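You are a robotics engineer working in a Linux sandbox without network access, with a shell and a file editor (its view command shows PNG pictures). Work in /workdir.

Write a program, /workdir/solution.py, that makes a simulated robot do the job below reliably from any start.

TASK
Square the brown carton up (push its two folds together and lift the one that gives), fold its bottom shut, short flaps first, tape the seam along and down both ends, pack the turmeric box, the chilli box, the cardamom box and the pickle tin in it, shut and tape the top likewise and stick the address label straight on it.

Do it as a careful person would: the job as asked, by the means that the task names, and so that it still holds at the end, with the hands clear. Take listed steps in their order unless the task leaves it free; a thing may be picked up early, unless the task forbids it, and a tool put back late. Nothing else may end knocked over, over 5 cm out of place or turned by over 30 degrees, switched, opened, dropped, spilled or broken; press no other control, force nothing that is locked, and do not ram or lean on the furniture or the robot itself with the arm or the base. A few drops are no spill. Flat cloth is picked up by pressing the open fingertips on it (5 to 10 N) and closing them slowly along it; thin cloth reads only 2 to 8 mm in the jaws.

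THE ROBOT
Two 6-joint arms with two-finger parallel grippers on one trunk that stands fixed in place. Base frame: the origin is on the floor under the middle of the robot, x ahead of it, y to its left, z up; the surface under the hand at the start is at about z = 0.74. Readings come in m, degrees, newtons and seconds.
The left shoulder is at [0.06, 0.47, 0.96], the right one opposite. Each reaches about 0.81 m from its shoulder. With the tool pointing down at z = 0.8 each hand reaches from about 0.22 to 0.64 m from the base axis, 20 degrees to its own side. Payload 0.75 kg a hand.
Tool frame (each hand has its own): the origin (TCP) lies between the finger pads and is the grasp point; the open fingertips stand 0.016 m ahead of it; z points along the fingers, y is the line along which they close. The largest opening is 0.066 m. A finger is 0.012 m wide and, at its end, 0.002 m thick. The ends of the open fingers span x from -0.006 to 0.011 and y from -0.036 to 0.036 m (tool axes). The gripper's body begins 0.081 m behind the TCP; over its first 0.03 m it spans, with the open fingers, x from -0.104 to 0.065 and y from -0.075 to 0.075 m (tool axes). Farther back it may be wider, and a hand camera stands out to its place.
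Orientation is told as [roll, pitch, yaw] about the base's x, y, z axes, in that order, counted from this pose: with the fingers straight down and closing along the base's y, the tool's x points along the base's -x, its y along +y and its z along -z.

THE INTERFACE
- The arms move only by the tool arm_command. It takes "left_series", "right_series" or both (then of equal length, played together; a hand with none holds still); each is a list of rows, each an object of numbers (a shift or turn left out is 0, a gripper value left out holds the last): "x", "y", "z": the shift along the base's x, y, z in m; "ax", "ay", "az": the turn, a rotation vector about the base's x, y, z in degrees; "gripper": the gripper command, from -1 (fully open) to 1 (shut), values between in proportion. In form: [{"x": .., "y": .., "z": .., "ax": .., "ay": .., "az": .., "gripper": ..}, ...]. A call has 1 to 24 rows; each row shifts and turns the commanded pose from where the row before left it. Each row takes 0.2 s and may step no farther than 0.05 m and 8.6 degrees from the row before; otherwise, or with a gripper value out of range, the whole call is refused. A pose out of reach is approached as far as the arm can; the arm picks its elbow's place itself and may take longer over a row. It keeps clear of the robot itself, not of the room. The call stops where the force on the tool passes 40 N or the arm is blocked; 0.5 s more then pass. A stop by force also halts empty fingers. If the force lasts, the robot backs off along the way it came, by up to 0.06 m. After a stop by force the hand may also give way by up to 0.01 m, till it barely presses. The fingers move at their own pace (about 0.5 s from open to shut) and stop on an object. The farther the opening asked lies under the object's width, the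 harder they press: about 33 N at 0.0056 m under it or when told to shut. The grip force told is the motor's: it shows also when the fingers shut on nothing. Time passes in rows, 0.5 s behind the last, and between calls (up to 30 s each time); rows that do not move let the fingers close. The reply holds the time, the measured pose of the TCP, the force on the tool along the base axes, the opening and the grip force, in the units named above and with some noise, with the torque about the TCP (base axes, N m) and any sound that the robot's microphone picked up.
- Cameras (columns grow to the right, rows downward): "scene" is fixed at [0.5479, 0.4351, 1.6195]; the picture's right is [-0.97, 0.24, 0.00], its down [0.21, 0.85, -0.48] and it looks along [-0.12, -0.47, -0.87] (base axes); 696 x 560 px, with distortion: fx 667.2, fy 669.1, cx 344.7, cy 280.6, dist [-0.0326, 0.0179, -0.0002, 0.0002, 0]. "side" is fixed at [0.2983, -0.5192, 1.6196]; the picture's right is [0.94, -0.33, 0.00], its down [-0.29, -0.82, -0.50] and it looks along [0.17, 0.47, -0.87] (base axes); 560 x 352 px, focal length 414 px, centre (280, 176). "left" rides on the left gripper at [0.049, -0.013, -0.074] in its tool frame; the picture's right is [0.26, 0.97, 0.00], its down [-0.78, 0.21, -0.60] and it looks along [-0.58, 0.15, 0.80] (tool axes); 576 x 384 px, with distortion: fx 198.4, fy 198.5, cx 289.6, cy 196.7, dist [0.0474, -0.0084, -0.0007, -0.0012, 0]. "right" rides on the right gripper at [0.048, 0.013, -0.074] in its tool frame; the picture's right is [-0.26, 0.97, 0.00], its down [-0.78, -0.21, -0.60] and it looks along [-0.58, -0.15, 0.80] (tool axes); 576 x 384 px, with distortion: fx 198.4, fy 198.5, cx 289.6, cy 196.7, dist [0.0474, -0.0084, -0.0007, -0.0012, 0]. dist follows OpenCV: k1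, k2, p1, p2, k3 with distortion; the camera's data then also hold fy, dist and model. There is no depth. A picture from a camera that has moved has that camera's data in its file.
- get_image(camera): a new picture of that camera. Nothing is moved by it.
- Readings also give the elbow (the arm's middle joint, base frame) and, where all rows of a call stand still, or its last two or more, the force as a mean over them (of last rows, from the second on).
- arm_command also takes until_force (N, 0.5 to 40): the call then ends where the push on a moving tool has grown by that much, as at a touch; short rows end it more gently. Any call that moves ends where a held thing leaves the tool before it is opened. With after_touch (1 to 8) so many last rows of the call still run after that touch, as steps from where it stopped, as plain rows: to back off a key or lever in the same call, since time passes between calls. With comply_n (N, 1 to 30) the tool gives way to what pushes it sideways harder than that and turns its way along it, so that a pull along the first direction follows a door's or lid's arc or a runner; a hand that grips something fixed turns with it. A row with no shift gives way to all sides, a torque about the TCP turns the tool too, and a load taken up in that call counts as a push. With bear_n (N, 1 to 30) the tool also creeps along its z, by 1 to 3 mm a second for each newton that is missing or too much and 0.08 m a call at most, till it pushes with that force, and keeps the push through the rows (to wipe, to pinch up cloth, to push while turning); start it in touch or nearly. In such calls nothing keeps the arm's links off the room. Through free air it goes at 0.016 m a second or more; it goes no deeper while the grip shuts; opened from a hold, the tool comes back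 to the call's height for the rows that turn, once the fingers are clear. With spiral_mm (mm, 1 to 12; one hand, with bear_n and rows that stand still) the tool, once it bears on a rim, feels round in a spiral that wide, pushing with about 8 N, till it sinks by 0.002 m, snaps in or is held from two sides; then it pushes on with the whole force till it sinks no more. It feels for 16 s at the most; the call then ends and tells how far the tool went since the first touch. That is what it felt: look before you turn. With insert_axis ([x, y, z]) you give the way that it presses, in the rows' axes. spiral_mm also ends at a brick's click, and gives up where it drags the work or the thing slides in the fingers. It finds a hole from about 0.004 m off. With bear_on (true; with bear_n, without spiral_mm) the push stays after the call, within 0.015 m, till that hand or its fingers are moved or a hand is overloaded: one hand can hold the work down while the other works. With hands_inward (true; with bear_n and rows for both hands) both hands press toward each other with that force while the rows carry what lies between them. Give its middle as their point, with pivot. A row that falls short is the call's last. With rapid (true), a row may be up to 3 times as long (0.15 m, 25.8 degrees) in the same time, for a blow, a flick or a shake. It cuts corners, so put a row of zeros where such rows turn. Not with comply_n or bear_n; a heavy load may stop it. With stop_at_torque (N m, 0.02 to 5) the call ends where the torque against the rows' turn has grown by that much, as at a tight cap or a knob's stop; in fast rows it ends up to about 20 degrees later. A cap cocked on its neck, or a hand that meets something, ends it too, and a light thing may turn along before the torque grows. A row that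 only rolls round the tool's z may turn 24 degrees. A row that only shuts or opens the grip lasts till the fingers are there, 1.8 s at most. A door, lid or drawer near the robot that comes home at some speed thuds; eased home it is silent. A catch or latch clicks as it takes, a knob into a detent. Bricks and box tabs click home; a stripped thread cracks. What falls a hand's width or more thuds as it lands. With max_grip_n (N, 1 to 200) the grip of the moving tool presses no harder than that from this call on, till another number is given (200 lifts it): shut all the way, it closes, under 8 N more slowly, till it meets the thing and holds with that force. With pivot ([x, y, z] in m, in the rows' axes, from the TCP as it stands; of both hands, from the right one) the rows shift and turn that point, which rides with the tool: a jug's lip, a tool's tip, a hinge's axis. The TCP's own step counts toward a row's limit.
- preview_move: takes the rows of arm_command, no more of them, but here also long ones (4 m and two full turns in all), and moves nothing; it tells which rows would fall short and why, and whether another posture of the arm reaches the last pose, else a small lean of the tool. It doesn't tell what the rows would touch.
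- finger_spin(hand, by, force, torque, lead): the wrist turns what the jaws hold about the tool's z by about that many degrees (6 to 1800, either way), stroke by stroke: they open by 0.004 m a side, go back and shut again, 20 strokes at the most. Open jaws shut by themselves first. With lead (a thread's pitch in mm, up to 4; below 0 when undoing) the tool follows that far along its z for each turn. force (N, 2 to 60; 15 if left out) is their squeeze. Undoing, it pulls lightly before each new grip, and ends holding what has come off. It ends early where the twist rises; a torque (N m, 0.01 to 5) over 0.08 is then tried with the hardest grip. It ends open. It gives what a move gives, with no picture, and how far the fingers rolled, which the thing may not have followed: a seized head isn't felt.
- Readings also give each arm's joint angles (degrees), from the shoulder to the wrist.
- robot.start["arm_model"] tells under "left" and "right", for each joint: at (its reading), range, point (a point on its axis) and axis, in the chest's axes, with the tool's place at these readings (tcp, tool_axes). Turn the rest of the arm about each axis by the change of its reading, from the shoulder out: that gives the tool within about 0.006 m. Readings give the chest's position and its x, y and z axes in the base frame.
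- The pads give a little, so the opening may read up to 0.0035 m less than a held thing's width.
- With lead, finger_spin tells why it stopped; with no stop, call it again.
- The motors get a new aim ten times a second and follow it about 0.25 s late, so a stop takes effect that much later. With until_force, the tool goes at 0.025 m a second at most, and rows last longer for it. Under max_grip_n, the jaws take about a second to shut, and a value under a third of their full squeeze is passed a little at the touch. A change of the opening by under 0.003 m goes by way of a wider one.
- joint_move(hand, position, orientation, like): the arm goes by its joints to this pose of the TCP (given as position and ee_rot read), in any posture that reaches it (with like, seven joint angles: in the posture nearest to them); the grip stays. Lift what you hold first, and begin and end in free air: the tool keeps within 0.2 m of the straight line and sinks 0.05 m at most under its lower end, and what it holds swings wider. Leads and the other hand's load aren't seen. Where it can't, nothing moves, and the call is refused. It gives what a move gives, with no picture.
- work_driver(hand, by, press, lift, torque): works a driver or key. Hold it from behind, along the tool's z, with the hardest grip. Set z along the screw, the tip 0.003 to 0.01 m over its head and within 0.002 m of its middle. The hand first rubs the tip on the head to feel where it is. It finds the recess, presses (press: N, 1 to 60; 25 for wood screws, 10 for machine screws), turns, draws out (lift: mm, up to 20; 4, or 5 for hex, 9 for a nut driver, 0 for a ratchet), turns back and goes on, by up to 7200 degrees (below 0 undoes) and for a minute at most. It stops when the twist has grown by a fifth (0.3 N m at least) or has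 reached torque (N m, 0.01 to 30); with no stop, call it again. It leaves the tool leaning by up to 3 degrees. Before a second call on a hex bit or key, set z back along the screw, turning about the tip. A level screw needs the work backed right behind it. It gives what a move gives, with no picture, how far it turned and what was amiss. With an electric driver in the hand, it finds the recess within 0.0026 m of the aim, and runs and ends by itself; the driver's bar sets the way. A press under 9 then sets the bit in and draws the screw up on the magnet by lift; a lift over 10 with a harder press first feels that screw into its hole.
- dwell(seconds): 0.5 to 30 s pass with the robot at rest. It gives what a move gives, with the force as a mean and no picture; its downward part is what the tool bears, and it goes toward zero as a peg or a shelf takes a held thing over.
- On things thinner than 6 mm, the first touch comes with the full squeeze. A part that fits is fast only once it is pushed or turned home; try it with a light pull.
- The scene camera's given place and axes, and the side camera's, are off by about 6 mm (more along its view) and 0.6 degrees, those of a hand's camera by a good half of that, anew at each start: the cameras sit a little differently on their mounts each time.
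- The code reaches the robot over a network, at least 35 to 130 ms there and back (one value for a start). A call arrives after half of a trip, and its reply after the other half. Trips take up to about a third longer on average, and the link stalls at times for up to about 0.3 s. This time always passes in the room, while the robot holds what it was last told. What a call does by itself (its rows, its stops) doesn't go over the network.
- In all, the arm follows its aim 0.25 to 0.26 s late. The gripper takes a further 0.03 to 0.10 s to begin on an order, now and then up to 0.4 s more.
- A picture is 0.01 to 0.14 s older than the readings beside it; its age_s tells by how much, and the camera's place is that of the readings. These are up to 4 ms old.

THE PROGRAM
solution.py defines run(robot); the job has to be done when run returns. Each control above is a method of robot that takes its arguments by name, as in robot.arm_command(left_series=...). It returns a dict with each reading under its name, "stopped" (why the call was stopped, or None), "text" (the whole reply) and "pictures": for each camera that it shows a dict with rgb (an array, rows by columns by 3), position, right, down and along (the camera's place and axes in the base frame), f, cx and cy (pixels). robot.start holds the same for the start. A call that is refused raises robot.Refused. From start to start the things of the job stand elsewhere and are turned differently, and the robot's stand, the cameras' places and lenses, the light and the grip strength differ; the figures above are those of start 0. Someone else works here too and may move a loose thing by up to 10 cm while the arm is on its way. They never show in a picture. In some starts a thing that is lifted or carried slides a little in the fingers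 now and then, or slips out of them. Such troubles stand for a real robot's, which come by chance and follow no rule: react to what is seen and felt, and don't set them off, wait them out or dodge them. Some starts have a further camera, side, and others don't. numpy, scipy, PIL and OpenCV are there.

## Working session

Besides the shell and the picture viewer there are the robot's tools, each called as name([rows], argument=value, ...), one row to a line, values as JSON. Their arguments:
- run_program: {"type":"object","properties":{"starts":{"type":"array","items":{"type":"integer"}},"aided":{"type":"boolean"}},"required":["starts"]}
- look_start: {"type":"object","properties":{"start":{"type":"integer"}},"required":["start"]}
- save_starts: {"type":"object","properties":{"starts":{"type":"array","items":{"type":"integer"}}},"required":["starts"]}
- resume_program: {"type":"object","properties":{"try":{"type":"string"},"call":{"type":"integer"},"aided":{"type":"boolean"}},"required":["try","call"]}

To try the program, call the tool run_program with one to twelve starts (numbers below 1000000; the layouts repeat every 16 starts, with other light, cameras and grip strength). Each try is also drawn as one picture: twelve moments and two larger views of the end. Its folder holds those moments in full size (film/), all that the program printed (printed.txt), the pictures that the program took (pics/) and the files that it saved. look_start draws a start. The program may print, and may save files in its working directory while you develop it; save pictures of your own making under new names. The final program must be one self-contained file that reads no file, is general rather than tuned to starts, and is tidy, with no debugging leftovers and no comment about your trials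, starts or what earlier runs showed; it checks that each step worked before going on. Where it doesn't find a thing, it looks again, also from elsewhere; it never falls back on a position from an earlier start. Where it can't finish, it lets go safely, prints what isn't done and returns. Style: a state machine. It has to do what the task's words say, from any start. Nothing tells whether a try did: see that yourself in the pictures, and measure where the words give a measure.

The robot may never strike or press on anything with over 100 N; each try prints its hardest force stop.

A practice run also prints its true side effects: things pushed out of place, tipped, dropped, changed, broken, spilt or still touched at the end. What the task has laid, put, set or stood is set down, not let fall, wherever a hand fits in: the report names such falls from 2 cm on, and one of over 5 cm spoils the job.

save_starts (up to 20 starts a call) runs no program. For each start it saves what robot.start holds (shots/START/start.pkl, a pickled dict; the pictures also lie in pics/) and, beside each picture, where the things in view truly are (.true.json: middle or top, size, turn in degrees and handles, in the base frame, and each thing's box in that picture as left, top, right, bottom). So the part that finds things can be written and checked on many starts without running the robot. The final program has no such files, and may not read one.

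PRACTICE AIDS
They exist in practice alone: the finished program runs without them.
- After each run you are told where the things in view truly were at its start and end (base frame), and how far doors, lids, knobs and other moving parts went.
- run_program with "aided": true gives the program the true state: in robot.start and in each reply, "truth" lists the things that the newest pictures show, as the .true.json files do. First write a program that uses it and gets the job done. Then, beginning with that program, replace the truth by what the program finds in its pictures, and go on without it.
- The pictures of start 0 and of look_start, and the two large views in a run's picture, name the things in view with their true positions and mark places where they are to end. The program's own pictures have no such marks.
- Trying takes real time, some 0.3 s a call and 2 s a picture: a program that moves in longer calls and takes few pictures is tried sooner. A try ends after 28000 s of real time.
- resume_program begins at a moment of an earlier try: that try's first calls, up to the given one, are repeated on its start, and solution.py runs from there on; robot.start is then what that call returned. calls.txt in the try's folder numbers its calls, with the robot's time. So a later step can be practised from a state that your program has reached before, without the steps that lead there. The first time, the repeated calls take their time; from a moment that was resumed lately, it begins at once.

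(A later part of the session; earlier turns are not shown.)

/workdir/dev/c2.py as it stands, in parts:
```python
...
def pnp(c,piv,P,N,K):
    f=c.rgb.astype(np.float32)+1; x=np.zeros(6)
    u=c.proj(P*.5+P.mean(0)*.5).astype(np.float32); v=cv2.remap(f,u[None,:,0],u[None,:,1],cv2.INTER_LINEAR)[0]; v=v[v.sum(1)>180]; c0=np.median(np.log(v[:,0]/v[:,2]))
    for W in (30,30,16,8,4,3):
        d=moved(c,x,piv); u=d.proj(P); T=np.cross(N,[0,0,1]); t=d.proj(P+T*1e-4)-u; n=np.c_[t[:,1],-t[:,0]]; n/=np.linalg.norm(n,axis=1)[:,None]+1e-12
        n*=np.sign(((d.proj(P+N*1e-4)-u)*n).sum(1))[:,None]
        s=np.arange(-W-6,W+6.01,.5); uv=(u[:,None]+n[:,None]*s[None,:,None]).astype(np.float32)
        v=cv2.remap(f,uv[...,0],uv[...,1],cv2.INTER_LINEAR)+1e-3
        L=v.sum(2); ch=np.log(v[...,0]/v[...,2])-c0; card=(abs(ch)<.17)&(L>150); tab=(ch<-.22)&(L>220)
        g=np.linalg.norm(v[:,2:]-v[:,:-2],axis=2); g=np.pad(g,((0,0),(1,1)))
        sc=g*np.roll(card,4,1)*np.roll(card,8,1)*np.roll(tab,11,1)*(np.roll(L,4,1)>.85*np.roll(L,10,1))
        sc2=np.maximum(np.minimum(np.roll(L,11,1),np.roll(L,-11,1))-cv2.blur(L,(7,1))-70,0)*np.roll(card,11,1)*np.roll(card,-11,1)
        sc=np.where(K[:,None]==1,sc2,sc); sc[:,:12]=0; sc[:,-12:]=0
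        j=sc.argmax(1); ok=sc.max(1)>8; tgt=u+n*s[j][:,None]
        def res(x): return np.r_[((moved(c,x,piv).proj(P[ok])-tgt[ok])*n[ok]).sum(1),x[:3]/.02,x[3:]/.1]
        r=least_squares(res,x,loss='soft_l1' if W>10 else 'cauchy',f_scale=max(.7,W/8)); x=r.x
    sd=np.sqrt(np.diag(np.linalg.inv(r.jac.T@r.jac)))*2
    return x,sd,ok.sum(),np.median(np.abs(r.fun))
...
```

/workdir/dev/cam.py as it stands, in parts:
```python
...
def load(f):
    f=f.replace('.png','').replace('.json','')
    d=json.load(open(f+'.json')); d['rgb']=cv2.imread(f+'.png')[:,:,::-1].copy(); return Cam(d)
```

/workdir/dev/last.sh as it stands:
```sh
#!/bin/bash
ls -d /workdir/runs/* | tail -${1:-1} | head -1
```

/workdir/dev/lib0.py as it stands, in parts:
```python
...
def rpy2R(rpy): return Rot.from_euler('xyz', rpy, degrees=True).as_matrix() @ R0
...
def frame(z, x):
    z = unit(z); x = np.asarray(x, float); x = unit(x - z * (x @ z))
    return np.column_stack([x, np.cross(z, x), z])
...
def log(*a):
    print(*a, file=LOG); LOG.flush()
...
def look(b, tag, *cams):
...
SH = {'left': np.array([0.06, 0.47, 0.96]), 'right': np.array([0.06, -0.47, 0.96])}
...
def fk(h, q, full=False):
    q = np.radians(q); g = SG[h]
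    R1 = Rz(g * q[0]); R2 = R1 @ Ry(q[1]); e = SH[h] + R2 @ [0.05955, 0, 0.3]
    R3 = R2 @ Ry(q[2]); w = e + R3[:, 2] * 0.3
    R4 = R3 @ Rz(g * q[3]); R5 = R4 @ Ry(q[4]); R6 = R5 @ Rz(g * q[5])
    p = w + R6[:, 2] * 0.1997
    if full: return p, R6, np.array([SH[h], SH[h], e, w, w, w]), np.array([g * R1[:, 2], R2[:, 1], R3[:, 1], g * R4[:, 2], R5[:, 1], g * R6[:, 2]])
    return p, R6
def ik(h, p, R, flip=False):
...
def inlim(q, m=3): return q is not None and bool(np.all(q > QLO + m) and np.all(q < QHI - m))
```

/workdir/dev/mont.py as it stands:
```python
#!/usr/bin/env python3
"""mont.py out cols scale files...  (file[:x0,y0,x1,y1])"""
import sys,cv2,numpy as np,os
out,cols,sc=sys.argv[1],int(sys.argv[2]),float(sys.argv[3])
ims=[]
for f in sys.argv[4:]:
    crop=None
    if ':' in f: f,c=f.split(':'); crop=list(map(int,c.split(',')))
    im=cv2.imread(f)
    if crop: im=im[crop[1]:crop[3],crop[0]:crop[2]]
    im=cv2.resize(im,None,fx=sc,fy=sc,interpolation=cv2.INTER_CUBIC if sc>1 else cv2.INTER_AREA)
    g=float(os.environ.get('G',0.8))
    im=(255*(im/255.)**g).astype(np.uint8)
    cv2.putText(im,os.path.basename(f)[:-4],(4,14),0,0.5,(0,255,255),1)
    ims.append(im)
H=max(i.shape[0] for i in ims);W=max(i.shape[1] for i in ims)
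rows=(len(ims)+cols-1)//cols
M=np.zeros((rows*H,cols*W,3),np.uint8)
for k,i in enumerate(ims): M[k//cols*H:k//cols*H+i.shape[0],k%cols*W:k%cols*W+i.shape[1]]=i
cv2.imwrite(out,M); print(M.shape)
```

```bash
cd /workdir && sed -i 's/np.roll(tab,11,1)/np.roll(tab,-11,1)/; s/v=v\[v.sum(1)>180\]; c0=np.median(np.log(v\[:,0\]\/v\[:,2\]))/v=v[v.sum(1)>180]; c0=np.percentile(np.log(v[:,0]\/v[:,2]),70)/' dev/c2.py; python3 dev/c2.py
```

```text
r [ 50.  12. 107. -18.  58.   4.] [-0.5  3.7 -0.5] [3.  2.9 1.4] tool [-2.8  2.5  0. ] [-4.2 -1.1 -0.9] sd 2.0 0.64 177 0.52
r [47.  9. 87.  1. 87.  8.] [4.  8.7 0.9] [4.  2.4 1.9] tool [-8.5  4.2 -1.3] [-4.5 -0.7 -2.1] sd 2.8 0.54 232 0.48
r [ 40.  48.  47.  -3. 106. -36.] [-3.2  3.9 -6.4] [5.1 1.6 2.2] tool [-4.9  3.1  5.7] [-1.9 -4.1 -3.7] sd 2.5 0.64 134 0.04
r [ -3.  14. 117.  54.  74. -53.] [10.1 -3.   0.5] [ 1.6 -3.8 -2.6] tool [-8.7 -4.5 -4. ] [ 0.  -4.6 -1.6] sd 2.4 0.47 189 0.44
r [22. 22. 73. 18. 82.  8.] [-0.7  4.   3.6] [ 4. -2.  1.] tool [-0.1  5.  -2.1] [-3.6 -2.2 -1.8] sd 4.0 0.73 156 0.04
r [ 47.  25.  74. -15.  90. -42.] [-4.6  4.6 -8. ] [3.8 2.1 2.2] tool [-6.8  5.1  5.9] [-1.4 -4.  -2.5] sd 3.4 0.77 158 0.04
r [ 26.  -0. 101.  17.  72. -77.] [ 1.7  3.6 -0.7] [ 3.9 -1.4  0.9] tool [-3.  -2.1  1.8] [ 1.6 -3.7 -1.3] sd 3.7 0.63 179 0.08
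r [ 24. -18. 140.  50.  31. -28.] [ 2.8 -4.8  4.3] [ 1.  -2.6 -1.7] tool [-4.  -2.8 -5.1] [ 0.2 -3.2  0.1] sd 5.0 0.61 151 0.41
r [42. 11. 82.  0. 87. 88.] [6.8 5.2 0.3] [4.5 1.8 2.3] tool [-0.9  8.6 -0.3] [-1.8  4.5 -2.2] sd 6.0 1.13 188 0.42
r [ 40.  15. 107. -14.  40. 102.] [ 0.9  3.3 -1.6] [2.  0.2 1.3] tool [2.3 2.1 2.1] [-1.2  2.  -0.4] sd 6.4 1.74 133 0.4
r [44. 26. 63.  4. 97. 42.] [ 5.1  8.8 -1.6] [4.3 2.  2. ] tool [-5.6  8.6  1. ] [-4.1  1.8 -2.5] sd 2.7 0.52 221 0.04
r [ 34.  -4. 130.  17.  27.  73.] [7.  0.9 3.7] [ 1.5 -1.5 -0.6] tool [-3.4  7.1 -0.6] [-2.2 -0.1  0.4] sd 2.2 0.54 164 0.45
r [ 51.  40.  53.  -8.  94. 158.] [-0.1  3.9 -6.4] [3.5 2.  2.4] tool [ 4.9 -1.7  5.5] [ 2.5  3.  -2.6] sd 5.2 1.06 161 0.04
r [34. 10. 95. 12. 52. 79.] [-6.9  1.8 -0.6] [ 3.1 -3.5  0.7] tool [ 5.8 -4.1 -0.4] [-4.6  0.5 -1.2] sd 8.3 1.68 196 0.05
r [56. 16. 84. -1. 82. 99.] [ 3.4  8.2 -0.5] [3.8 2.4 1.8] tool [3.1 8.3 0.3] [-1.1  4.3 -1.9] sd 2.1 0.44 215 0.44
r [ 57.  10.  89. -17.  76. 144.] [-3.7  9.5 -9.1] [1.6 1.5 2.5] tool [10.7 -4.9  6.9] [ 1.1  2.4 -2.1] sd 3.8 0.80 169 0.02
l [ 54.  39.  41.   6.  74. 112.] [  0.4 -10.6   3.8] [-0.8 -3.7 -2.5] tool [ 9.3 -6.3  1.1] [ 2.7 -0.   3.6] sd 7.3 1.29 181 0.04
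l [50. 36. 75. 22. 40.  5.] [-7.1 -8.1  1.6] [-0.8 -5.2 -2.7] tool [  1.8 -10.6   2. ] [-0.5 -3.2  4.9] sd 2.2 0.38 178 0.03
l [48. 30. 66. 39. 54. 73.] [-2.4 -3.5 -1.9] [-1.  -4.9 -1.1] tool [2.3 0.7 3.9] [ 2.4 -1.4  4.4] sd 3.3 0.61 247 0.04
l [62. 26. 82.  9. 48. 48.] [-3.3 -8.   2.2] [-2.3 -4.2 -4. ] tool [ 1.8 -8.7  1.1] [ 2.3 -2.6  5.2] sd 2.5 0.43 214 0.47
l [62. 41. 61. 10. 51. -9.] [-5.7 -8.6 -1.6] [-2.6 -5.  -3. ] tool [-4.  -8.4  4.9] [-1.6 -4.   4.8] sd 2.4 0.50 163 0.08
l [ 68.  35.  73. -14.  41.  -4.] [-10.7 -11.9   0.8] [-2.5 -4.4 -4.4] tool [ -9.8 -12.7   0.8] [-1.6 -4.6  4.7] sd 2.9 0.47 167 0.38
l [ 55.  24.  74.  -7.  56. -45.] [ -5.5 -10.5   2.1] [-1.  -4.5 -3.8] tool [-11.8  -2.5  -0.5] [-3.6 -1.7  4.4] sd 3.2 0.59 188 0.06
l [ 56.  27.  83.  13.  42. -52.] [ -6.8 -10.1  -2. ] [-1.9 -5.3 -3.1] tool [-9.2 -6.   5.6] [-3.6 -1.9  4.9] sd 2.5 0.42 195 0.02
l [ 39.  47.  51.  41.  71. -70.] [-5.6 -5.8 -8.8] [-0.7 -5.5 -1.1] tool [ 1.  -3.3 11.4] [-3.4  0.5  4.4] sd 2.6 0.40 193 0.04
l [ 78.  44.  62. -46.  61.  47.] [-15.5 -14.6   5.4] [-0.6 -2.5 -5.1] tool [ -6.8 -17.1 -12. ] [ 1.4 -4.2  3.6] sd 2.3 0.46 152 0.48
l [ 70.  43.  38. -28.  86. -29.] [-5.6 -8.9  2.3] [-1.5 -3.4 -4.1] tool [-9.5 -2.5 -4.4] [-3.7 -2.9  2.9] sd 3.4 0.64 180 0.06
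l [ 69.  34.  80. -33.  51.  34.] [-10.8 -14.3   4. ] [-1.4 -2.4 -5.6] tool [ -7.1 -15.5  -6.8] [ 1.2 -4.3  4.4] sd 1.3 0.33 186 0.38
l [ 43.  31.  82.  36.  45. -72.] [-5.1 -5.6 -3.8] [-0.2 -5.6 -2.1] tool [-2.7 -5.1  6.2] [-3.3 -0.1  5. ] sd 2.0 0.39 191 0.03
l [53. 36. 68.  7. 51. 25.] [-8.  -9.6  2.4] [-1.1 -4.8 -3.3] tool [  3.  -12.4   0.2] [ 0.4 -3.7  4.7] sd 3.9 0.54 147 0.07
l [ 42.  16.  96.  54.  39. -38.] [-4.6 -2.8 -5.4] [ 0.8 -5.4 -1.1] tool [ 5.2 -2.2  5.1] [-2.2 -1.5  4.9] sd 4.2 0.52 191 0.03
l [ 35.  34.  78.  60.  59. -44.] [ -8.2  -4.1 -11. ] [ 0.8 -5.5 -0.8] tool [ 8.9 -0.1 11.1] [-3.  -0.8  4.6] sd 2.8 0.42 210 0.07
```

```bash
cd /workdir && cat > dev/c4.py <<'E'
import sys,os; sys.path.insert(0,'/workdir/dev'); os.chdir('/tmp')
exec(open('/workdir/dev/lib0.py').read())
np.set_printoptions(precision=1,suppress=True,linewidth=200)
out=pickle.load(open('/workdir/dev/pnp.pkl','rb'))
def grav(h,q):
    p,R,O,A=fk(h,q,True); e,w=O[2],O[3]
    ms=[(0.8,(O[0]+e)/2+0*e,1),(0.7,e+(w-e)*.6,2),(0.9,w+R[:,2]*.085-R[:,0]*.012,5)]
    t=np.zeros(6)
    for m,c,k in ms:
        for j in range(k+1): t[j]+=A[j]@np.cross(c-O[j],[0,0,-9.81*m])
    return t
for key,D in out.items():
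    h=key[1]
    for mode in ('off','off+cam','off+cam+g'):
        As=[];bs=[]
        for q,x,sd,R,qc in D:
            p,R,O,A=fk(h,q,True); J=np.vstack([np.cross(A,p-O).T,A.T])*np.pi/180
            M=[J]; pr=[3]*6
            if 'cam' in mode: M.append(np.block([[R*1e-3,np.zeros((3,3))],[np.zeros((3,3)),R*np.pi/180]])); pr+=[3]*3+[.4]*3
            if '+g' in mode: M.append((J*grav(h,q))[:,1:5]); pr+=[1,1,5,5]
            W=np.r_[[1/.002]*3,[57/.4]*3]
            As.append(np.hstack(M)*W[:,None]); bs.append(x*W)
        A_=np.vstack(As+[np.diag(1/np.array(pr))]); b_=np.r_[np.concatenate(bs),np.zeros(len(pr))]
        w=np.ones(len(b_))
        for it in range(5):
            s=np.linalg.lstsq(A_*w[:,None],b_*w,rcond=None)[0]; r=b_-A_@s; w=1/np.sqrt(1+(r/2)**2)
        r=(r[:len(D)*6].reshape(-1,6))*([2]*3+[.4]*3)
        print(key,mode,s,'rms',np.sqrt((r**2).mean(0)))
D=out[(0,'right')]; h='right'; q0=None
for key in [(0,'right'),(3,'left')]:
  h=key[1]; q0=np.zeros(6)
  for q,x,sd,R,qc in out[key]:
    p,R,O,A=fk(h,q,True); J=np.vstack([np.cross(A,p-O).T,A.T])*np.pi/180
    print(q.round(0),'dq',np.linalg.solve(J,x),'g',grav(h,q)[1:]*[1,1,10,10,10],'dir',np.sign(q-q0).astype(int)); q0=q
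E
python3 dev/c4.py
```

```text
(0, 'right') off [-1.1 -0.3  0.8  3.5 -2.5 -3.5] rms [4.8 1.7 2.3 0.4 0.8 0.2]
(0, 'right') off+cam [-1.1 -0.2  0.9  3.5 -2.7 -3.6  0.3  1.5 -1.3 -0.1 -0.  -0. ] rms [4.7 1.5 2.4 0.3 0.8 0.2]
(0, 'right') off+cam+g [-1.1 -0.6  1.2  3.5 -2.6 -3.5  0.1  1.6 -1.  -0.2 -0.1 -0.   0.1 -0.1  0.8  0.4] rms [4.6 1.5 2.3 0.3 0.8 0.2]
(0, 'left') off [ 1.6 -0.8  1.6 -2.3 -4.2 -2. ] rms [2.4 2.2 2.6 0.7 0.5 0.6]
(0, 'left') off+cam [ 1.5 -0.8  1.3 -2.1 -3.7 -2.2  2.4 -1.9  2.6 -0.2 -0.4  0. ] rms [1.9 2.6 2.3 0.5 0.4 0.5]
(0, 'left') off+cam+g [ 1.4 -1.  -1.4 -2.  -3.2 -2.1  2.1 -1.8  2.9 -0.3 -0.5  0.   0.   0.7  0.8 -1.6] rms [1.8 2.3 2.2 0.6 0.4 0.4]
(3, 'right') off [-1.5 -0.2  0.1  2.9  0.6 -2. ] rms [4.4 4.1 3.  0.6 0.5 0.1]
(3, 'right') off+cam [-1.4  1.1 -1.1  2.9  0.8 -1.9  3.1 -3.2 -7.  -0.3 -0.4 -0. ] rms [3.5 1.7 2.2 0.4 0.5 0.2]
(3, 'right') off+cam+g [-1.4  1.2 -0.4  2.9  0.8 -2.   3.2 -3.4 -7.1 -0.3 -0.4 -0.  -0.  -0.2 -0.3 -0.4] rms [3.5 1.7 2.3 0.4 0.5 0.1]
(3, 'left') off [ 1.3 -0.1  0.8 -1.8 -2.8 -0. ] rms [3.  2.3 2.8 0.5 0.5 0.4]
(3, 'left') off+cam [ 1.3 -0.2  0.4 -1.9 -2.4  0.   3.7 -1.8  3.4  0.  -0.3 -0. ] rms [2.4 1.8 2.2 0.3 0.4 0.3]
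(3, 'left') off+cam+g [ 1.2 -0.5 -1.4 -1.8 -2.1 -0.   2.8 -1.8  3.8 -0.  -0.4  0.   0.   0.5  0.8 -1.1] rms [2.3 1.5 2.2 0.3 0.3 0.2]
(11, 'right') off [ 0.2  1.2 -1.6 -0.9  1.7 -2.9] rms [5.7 1.8 2.3 0.5 0.9 0.2]
(11, 'right') off+cam [ 0.1  1.4 -1.5 -1.   1.5 -3.   1.1  2.7 -2.3 -0.2 -0.3 -0. ] rms [5.2 1.4 2.5 0.3 0.8 0.2]
(11, 'right') off+cam+g [ 0.   2.2 -0.9 -1.   1.6 -3.1  1.   2.9 -2.4 -0.3 -0.3 -0.  -0.1 -0.2 -0.3 -0. ] rms [5.1 1.4 2.4 0.3 0.8 0.2]
(11, 'left') off [ 0.6  1.7 -1.4 -3.6  1.5  0.7] rms [2.9 2.9 1.9 0.4 0.6 0.3]
(11, 'left') off+cam [ 0.6  0.5 -0.5 -3.3  1.4  0.5  0.5  1.9  7.4 -0.4  0.2 -0. ] rms [2.1 1.4 1.7 0.3 0.4 0.2]
(11, 'left') off+cam+g [ 0.5  1.7 -1.5 -3.2  1.6  0.5  0.5  1.8  7.2 -0.4  0.2 -0.  -0.1  0.2  0.1 -0.5] rms [2.1 1.4 1.5 0.3 0.4 0.2]
[ 50.  12. 107. -18.  58.   4.] dq [-1.7 -0.3 -0.2  5.  -1.4 -5.4] g [ 5.9  3.6  1.6  1.3 -0.3] dir [ 1  1  1 -1  1  1]
[47.  9. 87.  1. 87.  8.] dq [-1.8  0.8 -1.3  4.3 -0.8 -4.1] g [6.  3.9 0.  0.6 0. ] dir [-1 -1 -1  1  1  1]
[ 40.  48.  47.  -3. 106. -36.] dq [-0.9 -2.2  4.7  3.8 -4.7 -3.3] g [ 8.8  3.7 -0.2 -1.8  0.2] dir [-1  1 -1 -1  1 -1]
[ -3.  14. 117.  54.  74. -53.] dq [-1.3 -0.4  1.2  3.3 -2.5 -3.9] g [ 5.4  2.9 -4.7 -3.4  0.8] dir [-1 -1  1  1 -1 -1]
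[22. 22. 73. 18. 82.  8.] dq [-0.8 -1.9  3.1  3.3 -3.6 -3.3] g [ 7.3  4.  -2.2  1.4  0.3] dir [ 1  1 -1 -1  1  1]
[ 47.  25.  74. -15.  90. -42.] dq [-0.7 -1.2  2.6  3.6 -3.6 -2.8] g [ 7.4  3.8  1.2 -0.5 -0.1] dir [ 1  1  1 -1  1 -1]
[ 26.  -0. 101.  17.  72. -77.] dq [-1.2 -0.9  2.1  3.7 -3.2 -3.9] g [ 5.1  3.9 -3.   1.1 -0. ] dir [-1 -1  1  1 -1 -1]
[ 24. -18. 140.  50.  31. -28.] dq [-0.5 -1.7  1.6  2.7 -2.5 -2.6] g [ 3.1  3.8 -2.3  2.1  0.5] dir [-1 -1  1  1 -1  1]
[42. 11. 82.  0. 87. 88.] dq [-2.3  0.5 -0.8  4.6 -1.4 -4.8] g [6.2 3.9 1.  0.1 0. ] dir [ 1  1 -1 -1  1  1]
[ 40.  15. 107. -14.  40. 102.] dq [-0.7 -0.1  0.5  2.9 -2.2 -3.2] g [6.2 3.6 1.9 2.  0.4] dir [-1  1  1 -1 -1  1]
[44. 26. 63.  4. 97. 42.] dq [-1.4  1.2 -1.5  4.1 -1.  -3.4] g [ 7.5  3.9  0.2  0.1 -0. ] dir [ 1  1 -1  1  1 -1]
[ 34.  -4. 130.  17.  27.  73.] dq [-0.7 -0.1  0.1  1.9 -1.9 -1.9] g [4.2 3.5 0.  3.5 0.5] dir [-1 -1  1  1 -1  1]
[ 51.  40.  53.  -8.  94. 158.] dq [-1.  -0.8  2.2  3.3 -3.3 -3.1] g [ 8.4  3.7  1.5 -2.   0.1] dir [ 1  1 -1 -1  1  1]
[34. 10. 95. 12. 52. 79.] dq [ 0.4 -3.1  5.8  2.1 -7.1 -2.6] g [ 6.3  4.1 -0.2  3.   0.4] dir [-1 -1  1  1 -1 -1]
[56. 16. 84. -1. 82. 99.] dq [-1.6  0.5 -0.7  4.1 -1.6 -4.1] g [ 6.5  3.8  1.2 -0.4 -0. ] dir [ 1  1 -1 -1  1  1]
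[ 57.  10.  89. -17.  76. 144.] dq [ 0.   0.5  0.6  2.3 -2.4 -2.2] g [ 6.   3.8  2.7 -0.2  0.3] dir [ 1 -1  1 -1 -1  1]
[ 50.  35.  71.  17.  48. -24.] dq [ 1.1 -0.5  2.7 -0.6 -5.  -1.6] g [ 8.5  4.1 -1.8  3.8  0.1] dir [ 1  1  1  1  1 -1]
[ 57.  27.  86.  -5.  34. -19.] dq [ 1.4 -0.1  1.8 -2.3 -4.7  0.7] g [ 7.8  4.1 -0.   4.9 -0.3] dir [ 1 -1  1 -1 -1  1]
[ 43.  21.  80.   0.  52. -60.] dq [ 1.4 -0.4  1.8 -2.2 -3.6  0.5] g [ 7.4  4.2 -0.9  3.9 -0.4] dir [-1 -1 -1  1  1 -1]
[ 43.  24.  89.  22.  42. -69.] dq [ 1.7 -0.3  2.6 -1.  -5.3 -0.8] g [ 7.4  4.  -2.5  3.1 -0.2] dir [ 1  1  1  1 -1 -1]
[ 29.  49.  46.  42.  79. -77.] dq [ 1.3 -2.7  6.6 -1.3 -5.6 -3. ] g [ 9.2  4.  -5.6  0.6  0.1] dir [-1  1 -1  1  1 -1]
[ 68.  32.  82. -50.  48.  48.] dq [ 1.4  0.   0.3 -2.  -2.2  0.7] g [ 8.   3.9  4.   1.1 -0.4] dir [ 1 -1  1 -1 -1  1]
[ 60.  30.  61. -26.  72. -33.] dq [ 0.8 -1.3  3.3 -1.8 -4.4  0.8] g [ 8.1  4.2  2.5  2.7 -0.5] dir [-1 -1 -1  1  1 -1]
[ 58.  27.  92. -32.  42.  27.] dq [ 1.  -0.1  0.7 -1.5 -3.1 -0.2] g [ 7.5  3.8  2.4  2.6 -0.3] dir [-1 -1  1 -1 -1  1]
[ 52.  38.  48.  -6.  84. -31.] dq [ 1.  -1.7  3.6 -1.6 -4.2  0.1] g [ 8.6  4.1  0.3  2.3 -0.2] dir [-1  1 -1  1  1 -1]
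[ 31.  32.  80.  38.  52. -82.] dq [ 1.5 -0.9  2.9 -0.8 -4.4 -1.7] g [ 8.   3.9 -4.1  1.2 -0.1] dir [-1 -1  1  1 -1 -1]
[41. 34. 72. 13. 52. 12.] dq [ 1.7 -1.2  3.  -1.7 -4.5  0.1] g [ 8.4  4.1 -1.   3.7  0.3] dir [ 1  1 -1 -1 -1  1]
[50. 48. 38. -2. 90. 14.] dq [ 1.  -1.   2.5 -1.4 -3.6  0. ] g [ 9.2  4.   0.4  1.5 -0. ] dir [ 1  1 -1 -1  1  1]
[ 28.  17.  94.  56.  50. -47.] dq [ 1.4 -0.3  1.6 -0.7 -3.1 -1.6] g [ 6.9  4.  -4.5  0.9  0.5] dir [-1 -1  1  1 -1 -1]
[ 24.  38.  72.  57.  70. -48.] dq [ 1.5 -1.1  3.2 -1.  -3.8 -2.2] g [ 8.4  3.9 -5.8 -0.7  0.7] dir [-1  1 -1  1  1 -1]
[28. 41. 66. 53. 61.  6.] dq [ 1.3 -0.8  2.4 -0.7 -3.3 -2.1] g [ 8.8  4.  -4.5  0.9  0.8] dir [ 1  1 -1 -1 -1  1]
[ 66.  27.  83. -38.  40.  70.] dq [ 2.1 -0.4  1.1 -3.5 -2.4  2.3] g [7.8 4.1 3.3 2.9 0.1] dir [ 1 -1  1 -1 -1  1]
```

```bash
cd /workdir && cat > dev/c5.py <<'E'
import sys,os; sys.path.insert(0,'/workdir/dev'); os.chdir('/tmp')
exec(open('/workdir/dev/lib0.py').read())
np.set_printoptions(precision=2,suppress=True,linewidth=200)
for s in (0,3,11):
    st,rec=pickle.load(open(f'/workdir/runs/004_start{s}/rec.pkl','rb'))
    for h in SH:
        E=[];T=[];q0=np.zeros(6)
        for r in rec[1:]:
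            if r[0]!=h: continue
            L=r[2]; q=ik(h,np.array(L[h+'_position']),rpy2R(L[h+'_ee_rot'])); qc=ik(h,*r[3])
            p,R,O,A=fk(h,q,True); J=np.vstack([np.cross(A,p-O).T,A.T])
            t=J.T@np.r_[L[h+'_ft_force'],L[h+'_torque']]
            E.append(q-qc);T.append(t)
            if s==0 and h=='right': print(q-qc,t,np.sign(q-q0))
            q0=q
        E=np.array(E);T=np.array(T)
        f=np.array([np.polyfit(T[:,j],E[:,j],1) for j in range(6)])
        print(s,h,'deg/Nm',f[:,0],'bias',f[:,1],'res',(E-T*f[:,0]-f[:,1]).std(0),'sd',E.std(0))
E
python3 dev/c5.py
```

```text
0 left deg/Nm [-0.06  0.27  0.02  1.71  0.17 -4.33] bias [-0.1   0.08  0.75  0.98  0.02 -0.46] res [0.33 0.74 1.18 1.11 1.23 0.99] sd [0.33 0.82 1.18 1.19 1.26 1.02]
[-0.59 -0.36  0.15  1.76  0.58 -2.09] [-0.82  0.46  2.59 -0.04  1.61 -0.1 ] [ 1.  1.  1. -1.  1.  1.]
[-0.21  0.56  0.68  0.84  0.18 -1.1 ] [ 0.25  1.72  1.49 -0.05  0.06 -0.15] [-1. -1. -1.  1.  1.  1.]
[-0.18 -0.29  0.55  1.33  1.25  0.36] [0.02 1.97 4.19 0.19 3.1  0.08] [-1.  1. -1. -1.  1. -1.]
[-0.1   0.03  0.14  0.65  1.03  0.68] [-0.7   0.16 -2.12  0.71 -1.48  0.06] [-1. -1.  1.  1. -1. -1.]
[-0.11 -0.66  0.92  0.73 -0.15 -0.12] [ 0.63  1.02  3.47 -0.29  2.32 -0.11] [ 1.  1. -1. -1.  1.  1.]
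[-0.62  1.28 -1.66  1.39  1.74 -0.67] [ 0.19 -0.43 -2.31 -0.12 -1.55  0.11] [ 1.  1.  1. -1.  1. -1.]
[-0.23  1.85 -2.51  0.38  3.15  0.53] [-0.58  0.15 -2.65  0.15 -1.79  0.12] [-1. -1.  1.  1. -1. -1.]
[-0.34 -0.37 -0.73 -0.3   1.42  0.19] [-0.4   0.16 -1.95  0.1  -0.89 -0.17] [-1. -1.  1.  1. -1.  1.]
[ 0.19 -0.29 -0.01 -0.95  0.69  0.08] [-0.3   0.71  3.21 -0.25  2.   -0.12] [ 1.  1. -1. -1.  1.  1.]
[ 0.7  -1.07  0.25 -1.11  0.36  1.01] [-0.15 -1.59 -1.71 -0.2  -0.46 -0.06] [-1.  1.  1. -1. -1.  1.]
[-0.38 -0.3   0.04  0.21  0.27  0.15] [-0.09  1.07  3.61 -0.19  2.48  0.16] [ 1.  1. -1.  1.  1. -1.]
[ 0.76 -0.69 -0.39 -3.04  0.97  3.05] [-0.46 -0.02 -2.26 -0.09 -1.17 -0.1 ] [-1. -1.  1.  1. -1.  1.]
[ 0.33  0.97 -1.67 -1.33  2.53 -0.23] [-0.85  1.78  4.12 -0.13  2.95 -0.1 ] [ 1.  1. -1. -1.  1.  1.]
[ 0.74  0.56 -0.4  -1.33  0.23  1.89] [-0.15  0.02 -2.86  0.17 -1.85  0.05] [-1. -1.  1.  1. -1. -1.]
[ 0.63 -0.3  -0.06 -0.99  0.83  0.49] [ 0.51  0.76  3.3   0.25  2.01 -0.06] [ 1.  1. -1. -1.  1.  1.]
[ 0.51  1.64 -1.75 -1.24  2.02  0.29] [ 0.21  0.4  -1.67 -0.19 -1.51 -0.1 ] [ 1. -1.  1. -1. -1.  1.]
0 right deg/Nm [ 0.1   0.1   0.16  0.93 -0.12  1.34] bias [ 0.09  0.11 -0.49 -0.19  1.11  0.32] res [0.47 0.85 0.86 1.24 0.86 1.11] sd [0.47 0.85 0.96 1.27 0.89 1.12]
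3 left deg/Nm [ 0.04  0.23  0.16  0.08 -0.12 -5.38] bias [-0.34  0.28  0.24  1.07  0.37 -0.68] res [0.3  0.8  1.12 0.73 1.   0.77] sd [0.3  0.84 1.17 0.73 1.02 0.83]
3 right deg/Nm [ 0.33 -0.22  0.26  0.72 -0.25 -0.64] bias [-0.06 -0.09  0.41  0.01  0.45 -0.04] res [0.45 0.83 0.86 1.19 0.54 0.97] sd [0.49 0.85 1.1  1.2  0.71 0.97]
11 left deg/Nm [-0.06  0.33  0.04  0.44  0.15 -3.62] bias [-0.26  0.08  0.85  1.05 -0.04 -0.75] res [0.37 0.74 1.09 1.07 1.01 0.88] sd [0.38 0.84 1.09 1.08 1.05 0.92]
11 right deg/Nm [ 0.21  0.35  0.05  1.37 -0.06 -0.29] bias [ 0.    0.13 -0.76 -0.14  1.29  0.17] res [0.59 1.01 1.24 1.28 1.13 1.12] sd [0.6  1.04 1.25 1.32 1.13 1.12]
```

```bash
cd /workdir
cat > dev/lib1.py <<'E'
OFF = {'right': np.array([-1.1, -0.2, 0.9, 3.5, -2.7, -3.6]), 'left': np.array([1.5, -0.8, 1.3, -2.1, -3.7, -2.2])}
sn = lambda a: np.sin(np.radians(a)); cs = lambda a: np.cos(np.radians(a))
def rv(R): return np.degrees(Rot.from_matrix(R).as_rotvec())
def vr(v): return Rot.from_rotvec(np.radians(v)).as_matrix()
TIP = np.array([0.002, 0, 0.016])
class B2:
    def __init__(s, robot):
        s.r = robot; s.last = robot.start
        if 'left_position' not in s.last: s.last = robot.dwell(seconds=0.5)
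        s.cmd = {}; s.aim = {}; s.qa = {}; s.pt = {h: TIP for h in SH}
        for h in SH: s.sync(h)
    def q(s, h):
        q0 = np.delete(s.last[h + '_joint angles'], 2)
        return q0
    def read(s, h): return np.array(s.last[h + '_position']), rpy2R(s.last[h + '_ee_rot'])
    def pose(s, h): return fk(h, s.q(h) + OFF[h])
    def sync(s, h):
        s.cmd[h] = fk(h, s.q(h)); s.aim[h] = s.pose(h); s.qa[h] = s.q(h) + OFF[h]
    def point(s, h):
        p, R = s.pose(h); return p + R @ s.pt[h]
    def goal(s, h):
        p, R = s.aim[h]; return p + R @ s.pt[h], R
    def show(s, tag='', hands=SH):
        for h in hands:
            p, R = s.pose(h); g, Rc = s.goal(h)
            log(tag, h[0], 't', s.last['t'], s.point(h).round(3), 'err', np.int32(np.round((s.point(h) - g) * 1000)), rv(R @ Rc.T).round(0), 'F', np.int32(s.last[h + '_ft_force']), 'q', np.int32(s.q(h)), 'w', s.last[h + '_gripper_width'], s.last['stopped'] or '', [(k, v) for k, v in s.last.items() if k not in KNOWN and not k.startswith(('left', 'right'))] or '')
    def go(s, left=None, right=None, v=0.035, w=7, still=0, tag=None, **kw):
        W = {h: (g if isinstance(g, list) else [g]) for h, g in (('left', left), ('right', right)) if g is not None}
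        cur = {h: s.goal(h) for h in W}; rows = {h: [] for h in W}; st = {h: [] for h in W}
        for k in range(max(len(g) for g in W.values())):
            d = {}; n = 1
            for h, g in W.items():
                g = g[k] if k < len(g) else (None, None); p, R = cur[h]
                gp = p if g[0] is None else np.array(g[0], float); gR = R if g[1] is None else g[1]
                a = rv(gR @ R.T); d[h] = (p, R, gp - p, a, g[2] if len(g) > 2 else None); cur[h] = (gp, gR)
                L = np.linalg.norm(gp - p); A = np.linalg.norm(a)
                n = max(n, int(np.ceil(max(L / v, A / w, (L + np.radians(A) * np.linalg.norm(s.pt[h])) / .044))))
            for h, (p, R, dp, a, g) in d.items():
                for i in range(1, n + 1):
                    Ri = vr(a * i / n) @ R; pi = p + dp * i / n - Ri @ s.pt[h]
                    qs = [q for q in (ik(h, pi, Ri), ik(h, pi, Ri, True)) if q is not None]
                    assert qs, ('unreachable', h, pi)
                    q = min(qs, key=lambda q: np.abs(q - s.qa[h]).sum())
                    if not inlim(q - OFF[h], 0) or np.abs(q - s.qa[h]).max() > 40: log('   LIMIT/JUMP', h, q.round(0))
                    s.qa[h] = q; pc, Rc = fk(h, q - OFF[h]); p0, Q0 = s.cmd[h]
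                    x = pc - p0; t = rv(Rc @ Q0.T); x *= min(1, .0499 / (np.linalg.norm(x) + 1e-9)); t *= min(1, 8.55 / (np.linalg.norm(t) + 1e-9))
                    s.cmd[h] = (p0 + x, vr(t) @ Q0); s.aim[h] = (pi, Ri)
                    row = dict(zip(('x', 'y', 'z', 'ax', 'ay', 'az'), map(float, np.r_[x, t])))
                    if g is not None: row['gripper'] = float(np.clip(1 - 2 * g / 0.066, -1, 1))
                    rows[h].append(row)
        for h in rows: rows[h] += [{'x': 0.0}] * still
        for i in range(0, len(rows[h]), 24):
            s.last = s.r.arm_command(**{h + '_series': r[i:i + 24] for h, r in rows.items()}, **kw)
            if s.last['stopped']:
                s.show('STOP', W)
                for h in W: s.sync(h)
                return s.last
        if tag is not None: s.show(tag, W)
        return s.last
    def fix(s, *hands, tag=None):
        g = {h: s.goal(h) for h in hands}
        for h in hands: s.sync(h)
        s.go(**g, tag=tag, still=1)
KNOWN = {'stopped', 'text', 't', 'chest position', 'chest axes', 'pictures', 'truth'}
E
cat > dev/e4.py <<'E'
def run(robot):
    b = B2(robot)
    X=0.446; yA=0.035; yB=-0.205; yC=-0.375; Z=0.743
    RR=lambda a: frame([0,sn(a),-cs(a)],[0,-1,-1])
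    RL=lambda a: frame([0,-sn(a),-cs(a)],[0,1,-1])
    b.go(left=[([X,yA+0.015,0.9],RL(0),.05),([X,yA+0.015,0.765],None)], right=[([X,yC-0.015,0.9],RR(5),.05),([X,yC-0.015,0.765],None)],tag='a')
    b.fix('left','right',tag='fix')
    b.go(left=([X,yA+0.013,0.743],None), right=([X,yC-0.013,0.745],None),v=.01,tag='down')
    look(b,'down','left','right')
    b.go(left=([X,yA+0.006,0.743],None), right=([X,yC-0.002,0.745],None),v=.004,tag='push')
    look(b,'push','scene','left','right')
    for a in (10,20,30,45):
        r=0.167
        b.go(right=([X,yB-r*cs(a)-.004,Z+r*sn(a)-.006],RR(5+a*.8)),left=(None,RL(min(20,max(0,a-20)))),v=.01,tag=a)
        look(b,a,'scene')
    look(b,a,'side','left','right')
    b.go(right=[([X,yC-.01,Z+.12],None),([X,yC-.01,1.0],None)],left=([X,yA+.06,.9],None),tag='rel')
    look(b,'rel','scene','side')
E
cat > dev/mk.sh <<'E'
#!/bin/bash
cd /workdir; cat dev/lib0.py dev/lib1.py "$@" > solution.py; python3 -m py_compile solution.py; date
E
cat > dev/lg.sh <<'E'
#!/bin/bash
R=$(/workdir/dev/last.sh); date; echo $R; cat $R/log.txt; ls $R/pics | grep png | sed 's/.png//' | tr '\n' ' '; tail -1 $R/calls.txt
E
chmod +x dev/*.sh; dev/mk.sh dev/e4.py
```

```text
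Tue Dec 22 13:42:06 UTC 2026
```

run_program(starts=[0], aided=true)

```text
start 0: the program ran to its end; ended at 16 s after 23 calls; force stops 0; side effects: none; picture: runs/005_start0/film.png
truly, at the start (base frame, m): brown carton middle [0.446, -0.085, 0.742], turned -90.0 degrees; turmeric box middle [0.313, 0.108, 0.757], turned -90.0 degrees; brown carton inside top [0.401, -0.085, 0.828], turned -90.0 degrees; chilli box middle [0.371, 0.229, 0.757], turned -142.0 degrees; cardamom box middle [0.453, 0.101, 0.755], turned 70.0 degrees; pickle tin middle [0.473, 0.26, 0.761], turned 174.0 degrees; address label middle [0.566, 0.165, 0.815], turned -90.0 degrees; brown carton left bottom flap middle [0.356, -0.05, 0.749], turned to 0.0 degrees (shut 90.0, open 0.0); brown carton front bottom flap middle [0.352, -0.085, 0.742], turned to 0.0 degrees (shut 90.0, open 0.0); brown carton left wall middle [0.446, -0.05, 0.749], turned to 2.0 degrees (shut 90.0, open 0.0); brown carton back bottom flap middle [0.352, -0.255, 0.752], turned to 0.0 degrees (shut 90.0, open 0.0); brown carton back wall middle [0.446, -0.255, 0.752], turned to 178.0 degrees (shut 90.0, open 0.0); brown carton left top flap middle [0.536, -0.05, 0.749], turned to 0.0 degrees (shut 90.0, open 0.0); brown carton front top flap middle [0.54, -0.085, 0.742], turned to 0.0 degrees (shut 90.0, open 0.0); brown carton back top flap middle [0.54, -0.255, 0.752], turned to 0.0 degrees (shut 90.0, open 0.0); label feeder middle [0.592, 0.165, 0.777], turned -90.0 degrees
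truly, at the end (base frame, m): turmeric box middle [0.313, 0.108, 0.757], turned -90.0 degrees; brown carton inside top [0.401, -0.081, 0.828], turned -90.0 degrees; chilli box middle [0.371, 0.229, 0.757], turned -142.0 degrees; cardamom box middle [0.449, 0.104, 0.755], turned 68.0 degrees; pickle tin middle [0.473, 0.26, 0.761], turned 174.0 degrees; address label middle [0.566, 0.165, 0.815], turned -90.0 degrees; label feeder middle [0.592, 0.165, 0.777], turned -90.0 degrees; brown carton left wall middle [0.446, -0.046, 0.749], turned to 2.0 degrees (shut 90.0, open 0.0); brown carton left bottom flap middle [0.356, -0.046, 0.749], turned to 0.0 degrees (shut 90.0, open 0.0); brown carton left top flap middle [0.536, -0.046, 0.749], turned to 0.0 degrees (shut 90.0, open 0.0); brown carton front bottom flap middle [0.352, -0.081, 0.742], turned to 0.0 degrees (shut 90.0, open 0.0); red tape gun middle [0.455, -0.506, 0.769], turned 10.0 degrees; brown carton front top flap middle [0.54, -0.081, 0.742], turned to 0.0 degrees (shut 90.0, open 0.0); brown carton back wall middle [0.446, -0.251, 0.752], turned to 178.0 degrees (shut 90.0, open 0.0); brown carton back bottom flap middle [0.352, -0.251, 0.752], turned to 0.0 degrees (shut 90.0, open 0.0); brown carton back top flap middle [0.539, -0.251, 0.752], turned to 0.0 degrees (shut 90.0, open 0.0)
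truly, parts that move: brown carton left bottom flap turns from 90 (shut) to 0 (open) degrees: 0 at the start, 0 to 0 on the way, 0 at the end; brown carton front bottom flap turns from 90 (shut) to 0 (open) degrees: 0 at the start, 0 to 0 on the way, 0 at the end; brown carton left wall turns from 90 (shut) to 0 (open) degrees: 2 at the start, 2 to 2 on the way, 2 at the end; brown carton back bottom flap turns from 90 (shut) to 0 (open) degrees: 0 at the start, 0 to 0 on the way, 0 at the end; brown carton back wall turns from 90 (shut) to 0 (open) degrees: 178 at the start, 178 to 178 on the way, 178 at the end; brown carton left top flap turns from 90 (shut) to 0 (open) degrees: 0 at the start, 0 to 0 on the way, 0 at the end; brown carton front top flap turns from 90 (shut) to 0 (open) degrees: 0 at the start, 0 to 0 on the way, 0 at the end; brown carton back top flap turns from 90 (shut) to 0 (open) degrees: 0 at the start, 0 to 0 on the way, 0 at the end
```

```bash
cd /workdir && dev/lg.sh
```

```text
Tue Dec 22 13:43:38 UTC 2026
/workdir/runs/005_start0
a l t 4.0 [0.446 0.048 0.766] err [ 0 -2  1] [ 0.  1. -0.] F [1 0 2] q [ 45  59  45   3  78 -40] w 0.0499  
a r t 4.0 [ 0.445 -0.388  0.775] err [-1  2 10] [1. 2. 0.] F [1 0 3] q [ 10  26 108   4  48 -83] w 0.05  
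fix l t 5.0 [0.441 0.056 0.747] err [ -5   6 -18] [ 1.  1. -0.] F [ 12 -12  -4] q [ 45  59  49   2  75 -40] w 0.0499  
fix r t 5.0 [ 0.447 -0.391  0.765] err [ 1 -1  0] [ 0. -0.  0.] F [1 0 2] q [ 10  26 110   4  44 -83] w 0.05  
down l t 6.1 [0.445 0.053 0.743] err [-1  5  0] [-0.  0.  0.] F [-1  0  2] q [ 45  59  50   2  73 -40] w 0.0499  
down r t 6.1 [ 0.446 -0.391  0.744] err [ 0 -3 -1] [-0. -0.  0.] F [ 0 -1  2] q [ 10  30 110   4  41 -83] w 0.05  
LOOK down  bbf=0 btf=0 bw=178 fbf=0 ftf=0 lbf=0 ltf=0 lw=2 rbf=0 rtf=0 rw=2 | brown carton [0.446, -0.085, 0.742] yaw -90.0 tilt 0 | red tape gun [0.455, -0.506, 0.769] yaw 10.0 tilt 0 
push l t 7.4 [0.446 0.052 0.742] err [ 0 11 -1] [0. 1. 1.] F [-10  11   2] q [ 45  60  48   2  74 -39] w 0.0497  
push r t 7.4 [ 0.442 -0.38   0.741] err [-4 -3 -4] [-0.  0.  0.] F [-5 -1  2] q [ 11  30 110   4  41 -81] w 0.05  
LOOK push  bbf=0 bw=178 lbf=0 ltf=0 lw=2 rbf=0 rtf=0 rw=2 | brown carton [0.446, -0.085, 0.742] yaw -90.0 tilt 0 | red tape gun [0.455, -0.506, 0.769] yaw 10.0 tilt 0 
10 l t 8.8 [0.446 0.052 0.742] err [ 0 11 -1] [0. 1. 1.] F [-11  13   6] q [ 45  60  48   2  74 -39] w 0.0497  
10 r t 8.8 [ 0.443 -0.373  0.756] err [ -3   0 -10] [-0.  1.  0.] F [ 8  3 -4] q [  8  28 110  16  43 -94] w 0.05  
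LOOK 10  bbf=0 bw=178 lbf=0 ltf=0 lw=2 rbf=0 rtf=0 rw=2 | brown carton [0.446, -0.081, 0.742] yaw -90.0 tilt 0 | red tape gun [0.455, -0.506, 0.769] yaw 10.0 tilt 0 
20 l t 10.2 [0.446 0.052 0.742] err [ 0 11 -1] [0. 1. 1.] F [-10  11   5] q [ 45  61  48   2  74 -39] w 0.0498  
20 r t 10.2 [ 0.442 -0.366  0.784] err [ -4   0 -10] [-0.  1.  0.] F [ 5  1 -3] q [   5   25  110   26   49 -103] w 0.05  
LOOK 20  bbf=0 bw=178 lbf=0 ltf=0 lw=2 rbf=0 rtf=0 rw=2 | brown carton [0.446, -0.081, 0.742] yaw -90.0 tilt 0 | red tape gun [0.455, -0.506, 0.769] yaw 10.0 tilt 0 
30 l t 11.4 [0.447 0.051 0.742] err [ 1 10 -1] [1. 1. 1.] F [ 4 -1  8] q [ 43  55  60  10  61 -46] w 0.0495  
30 r t 11.4 [ 0.443 -0.353  0.81 ] err [ -3   1 -10] [-0.  1. -0.] F [ 7  1 -4] q [   3   23  110   34   54 -109] w 0.05  
LOOK 30  bbf=0 bw=178 lbf=0 ltf=0 lw=2 rbf=0 rtf=0 rw=2 | brown carton [0.446, -0.081, 0.742] yaw -90.0 tilt 0 | red tape gun [0.455, -0.506, 0.769] yaw 10.0 tilt 0 
45 l t 13.1 [0.448 0.052 0.744] err [ 2 11  1] [1. 1. 1.] F [1 1 9] q [ 40  50  70  22  50 -57] w 0.0493  
45 r t 13.1 [ 0.439 -0.327  0.842] err [ -7   0 -13] [-0.  2.  0.] F [ 4  0 -4] q [   1   22  110   45   61 -116] w 0.05  
LOOK 45  bbf=0 bw=178 fbf=0 lbf=0 ltf=0 lw=2 rbf=0 rtf=0 rw=2 | brown carton [0.446, -0.081, 0.742] yaw -90.0 tilt 0 
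LOOK 45  bbf=0 btf=0 bw=178 fbf=0 ftf=0 lbf=0 ltf=0 lw=2 rbf=0 rtf=0 rw=2 | brown carton [0.446, -0.081, 0.742] yaw -90.0 tilt 0 
rel l t 15.7 [0.44  0.099 0.883] err [ -6   4 -17] [1. 2. 0.] F [ 2 -2 -2] q [ 36  32  76  20  65 -56] w 0.0499  
rel r t 15.7 [ 0.445 -0.384  0.986] err [ -1   1 -14] [1. 2. 0.] F [-1  0 -4] q [  -7   10   98   37   85 -103] w 0.05  
LOOK rel  bbf=0 bw=178 fbf=0 ftf=0 lbf=0 ltf=0 lw=2 rtf=0 | red tape gun [0.455, -0.506, 0.769] yaw 10.0 tilt 0 
000_left 000_right 000_scene 000_side 005_left 006_right 008_scene 009_left 010_right 012_scene 014_scene 016_scene 018_scene 019_side 020_left 021_right 023_scene 024_side 23 15.9 s get_image
```

```bash
cd /workdir && cat > dev/e5.py <<'E'
def run(robot):
    b = B2(robot)
    RL=lambda a: frame([0,-sn(a),-cs(a)],[0,1,-1])
    P=np.array([.446,.05,.85]); h='left'
    def sh(t):
        q=b.q(h); qc=ik(h,*b.cmd[h]); p,R,O,A=fk(h,q,True); J=np.vstack([np.cross(A,p-O).T,A.T]); L=b.last
        log('%-8s'%t,L['t'],'err',((b.read(h)[0]-b.cmd[h][0])*1e3).round(1),'dq',(q-qc).round(1),'tau',(J.T@np.r_[L[h+'_ft_force'],L[h+'_torque']]).round(1),'F',L[h+'_ft_force'])
    b.go(left=[(P+[0,0,.135],RL(0),.05),(P,None)]); sh('arrive')
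    b.last=robot.dwell(seconds=1); sh('dwell')
    b.go(left=(None,None),still=1); sh('still')
    for d in ([0,2,-1],[0,0,-2],[0,0,-2],[0,0,3],[0,0,3],[0,0,3],[0,0,3],[0,0,3],[0,0,10],[0,0,-3],[0,0,-3],[0,0,-3],[0,0,-3],[0,0,-10],[0,20,0],[0,-20,0],[20,0,0],[-20,0,0],[0,0,30],[0,20,0],[0,-20,0],[0,0,-30]):
        P=P+np.array(d)*1e-3; b.go(left=(P,None)); sh(str(d).replace(' ',''))
    b.last=robot.dwell(seconds=10); sh('dwell10')
    b.go(left=[(P+[0,0,.135],RL(0),.05),(P,None)],v=.015); sh('slow')
    b.go(left=[(P+[-.1,.3,0.1],RL(0),.05),(P+[-.1,.3,0.05],None)]); sh('near')
    b.go(left=[(P+[-.1,.3,0.1],RL(0),.05)]); sh('up')
    b.go(left=[([.62,0.0,.9],RL(0),0.0),([.62,0.0,.78],None)]); sh('far')
    c=b.cmd[h]
    b.go(left=([.62,0.0,.72],None),until_force=4); log(b.last['text'][:200],b.last['stopped'],b.point(h)); sh('touch')
    b.go(left=(None,None),still=1); sh('still')
    for k in range(4): b.go(left=(b.goal(h)[0]+[0,0,-.005],None)); sh('press'); log(b.point(h))
    b.go(left=(b.goal(h)[0]+[0,0,.1],None)); sh('up')
    b.go(left=(b.goal(h)[0]+[0,0,-.03],None)); sh('down')
E
dev/mk.sh dev/e5.py;  P=runs/005_start0/pics; dev/mont.py v/a.png 2 1 $P/005_left.png $P/006_right.png $P/009_left.png $P/010_right.png
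```

```text
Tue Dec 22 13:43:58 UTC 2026
(768, 1152, 3)
```

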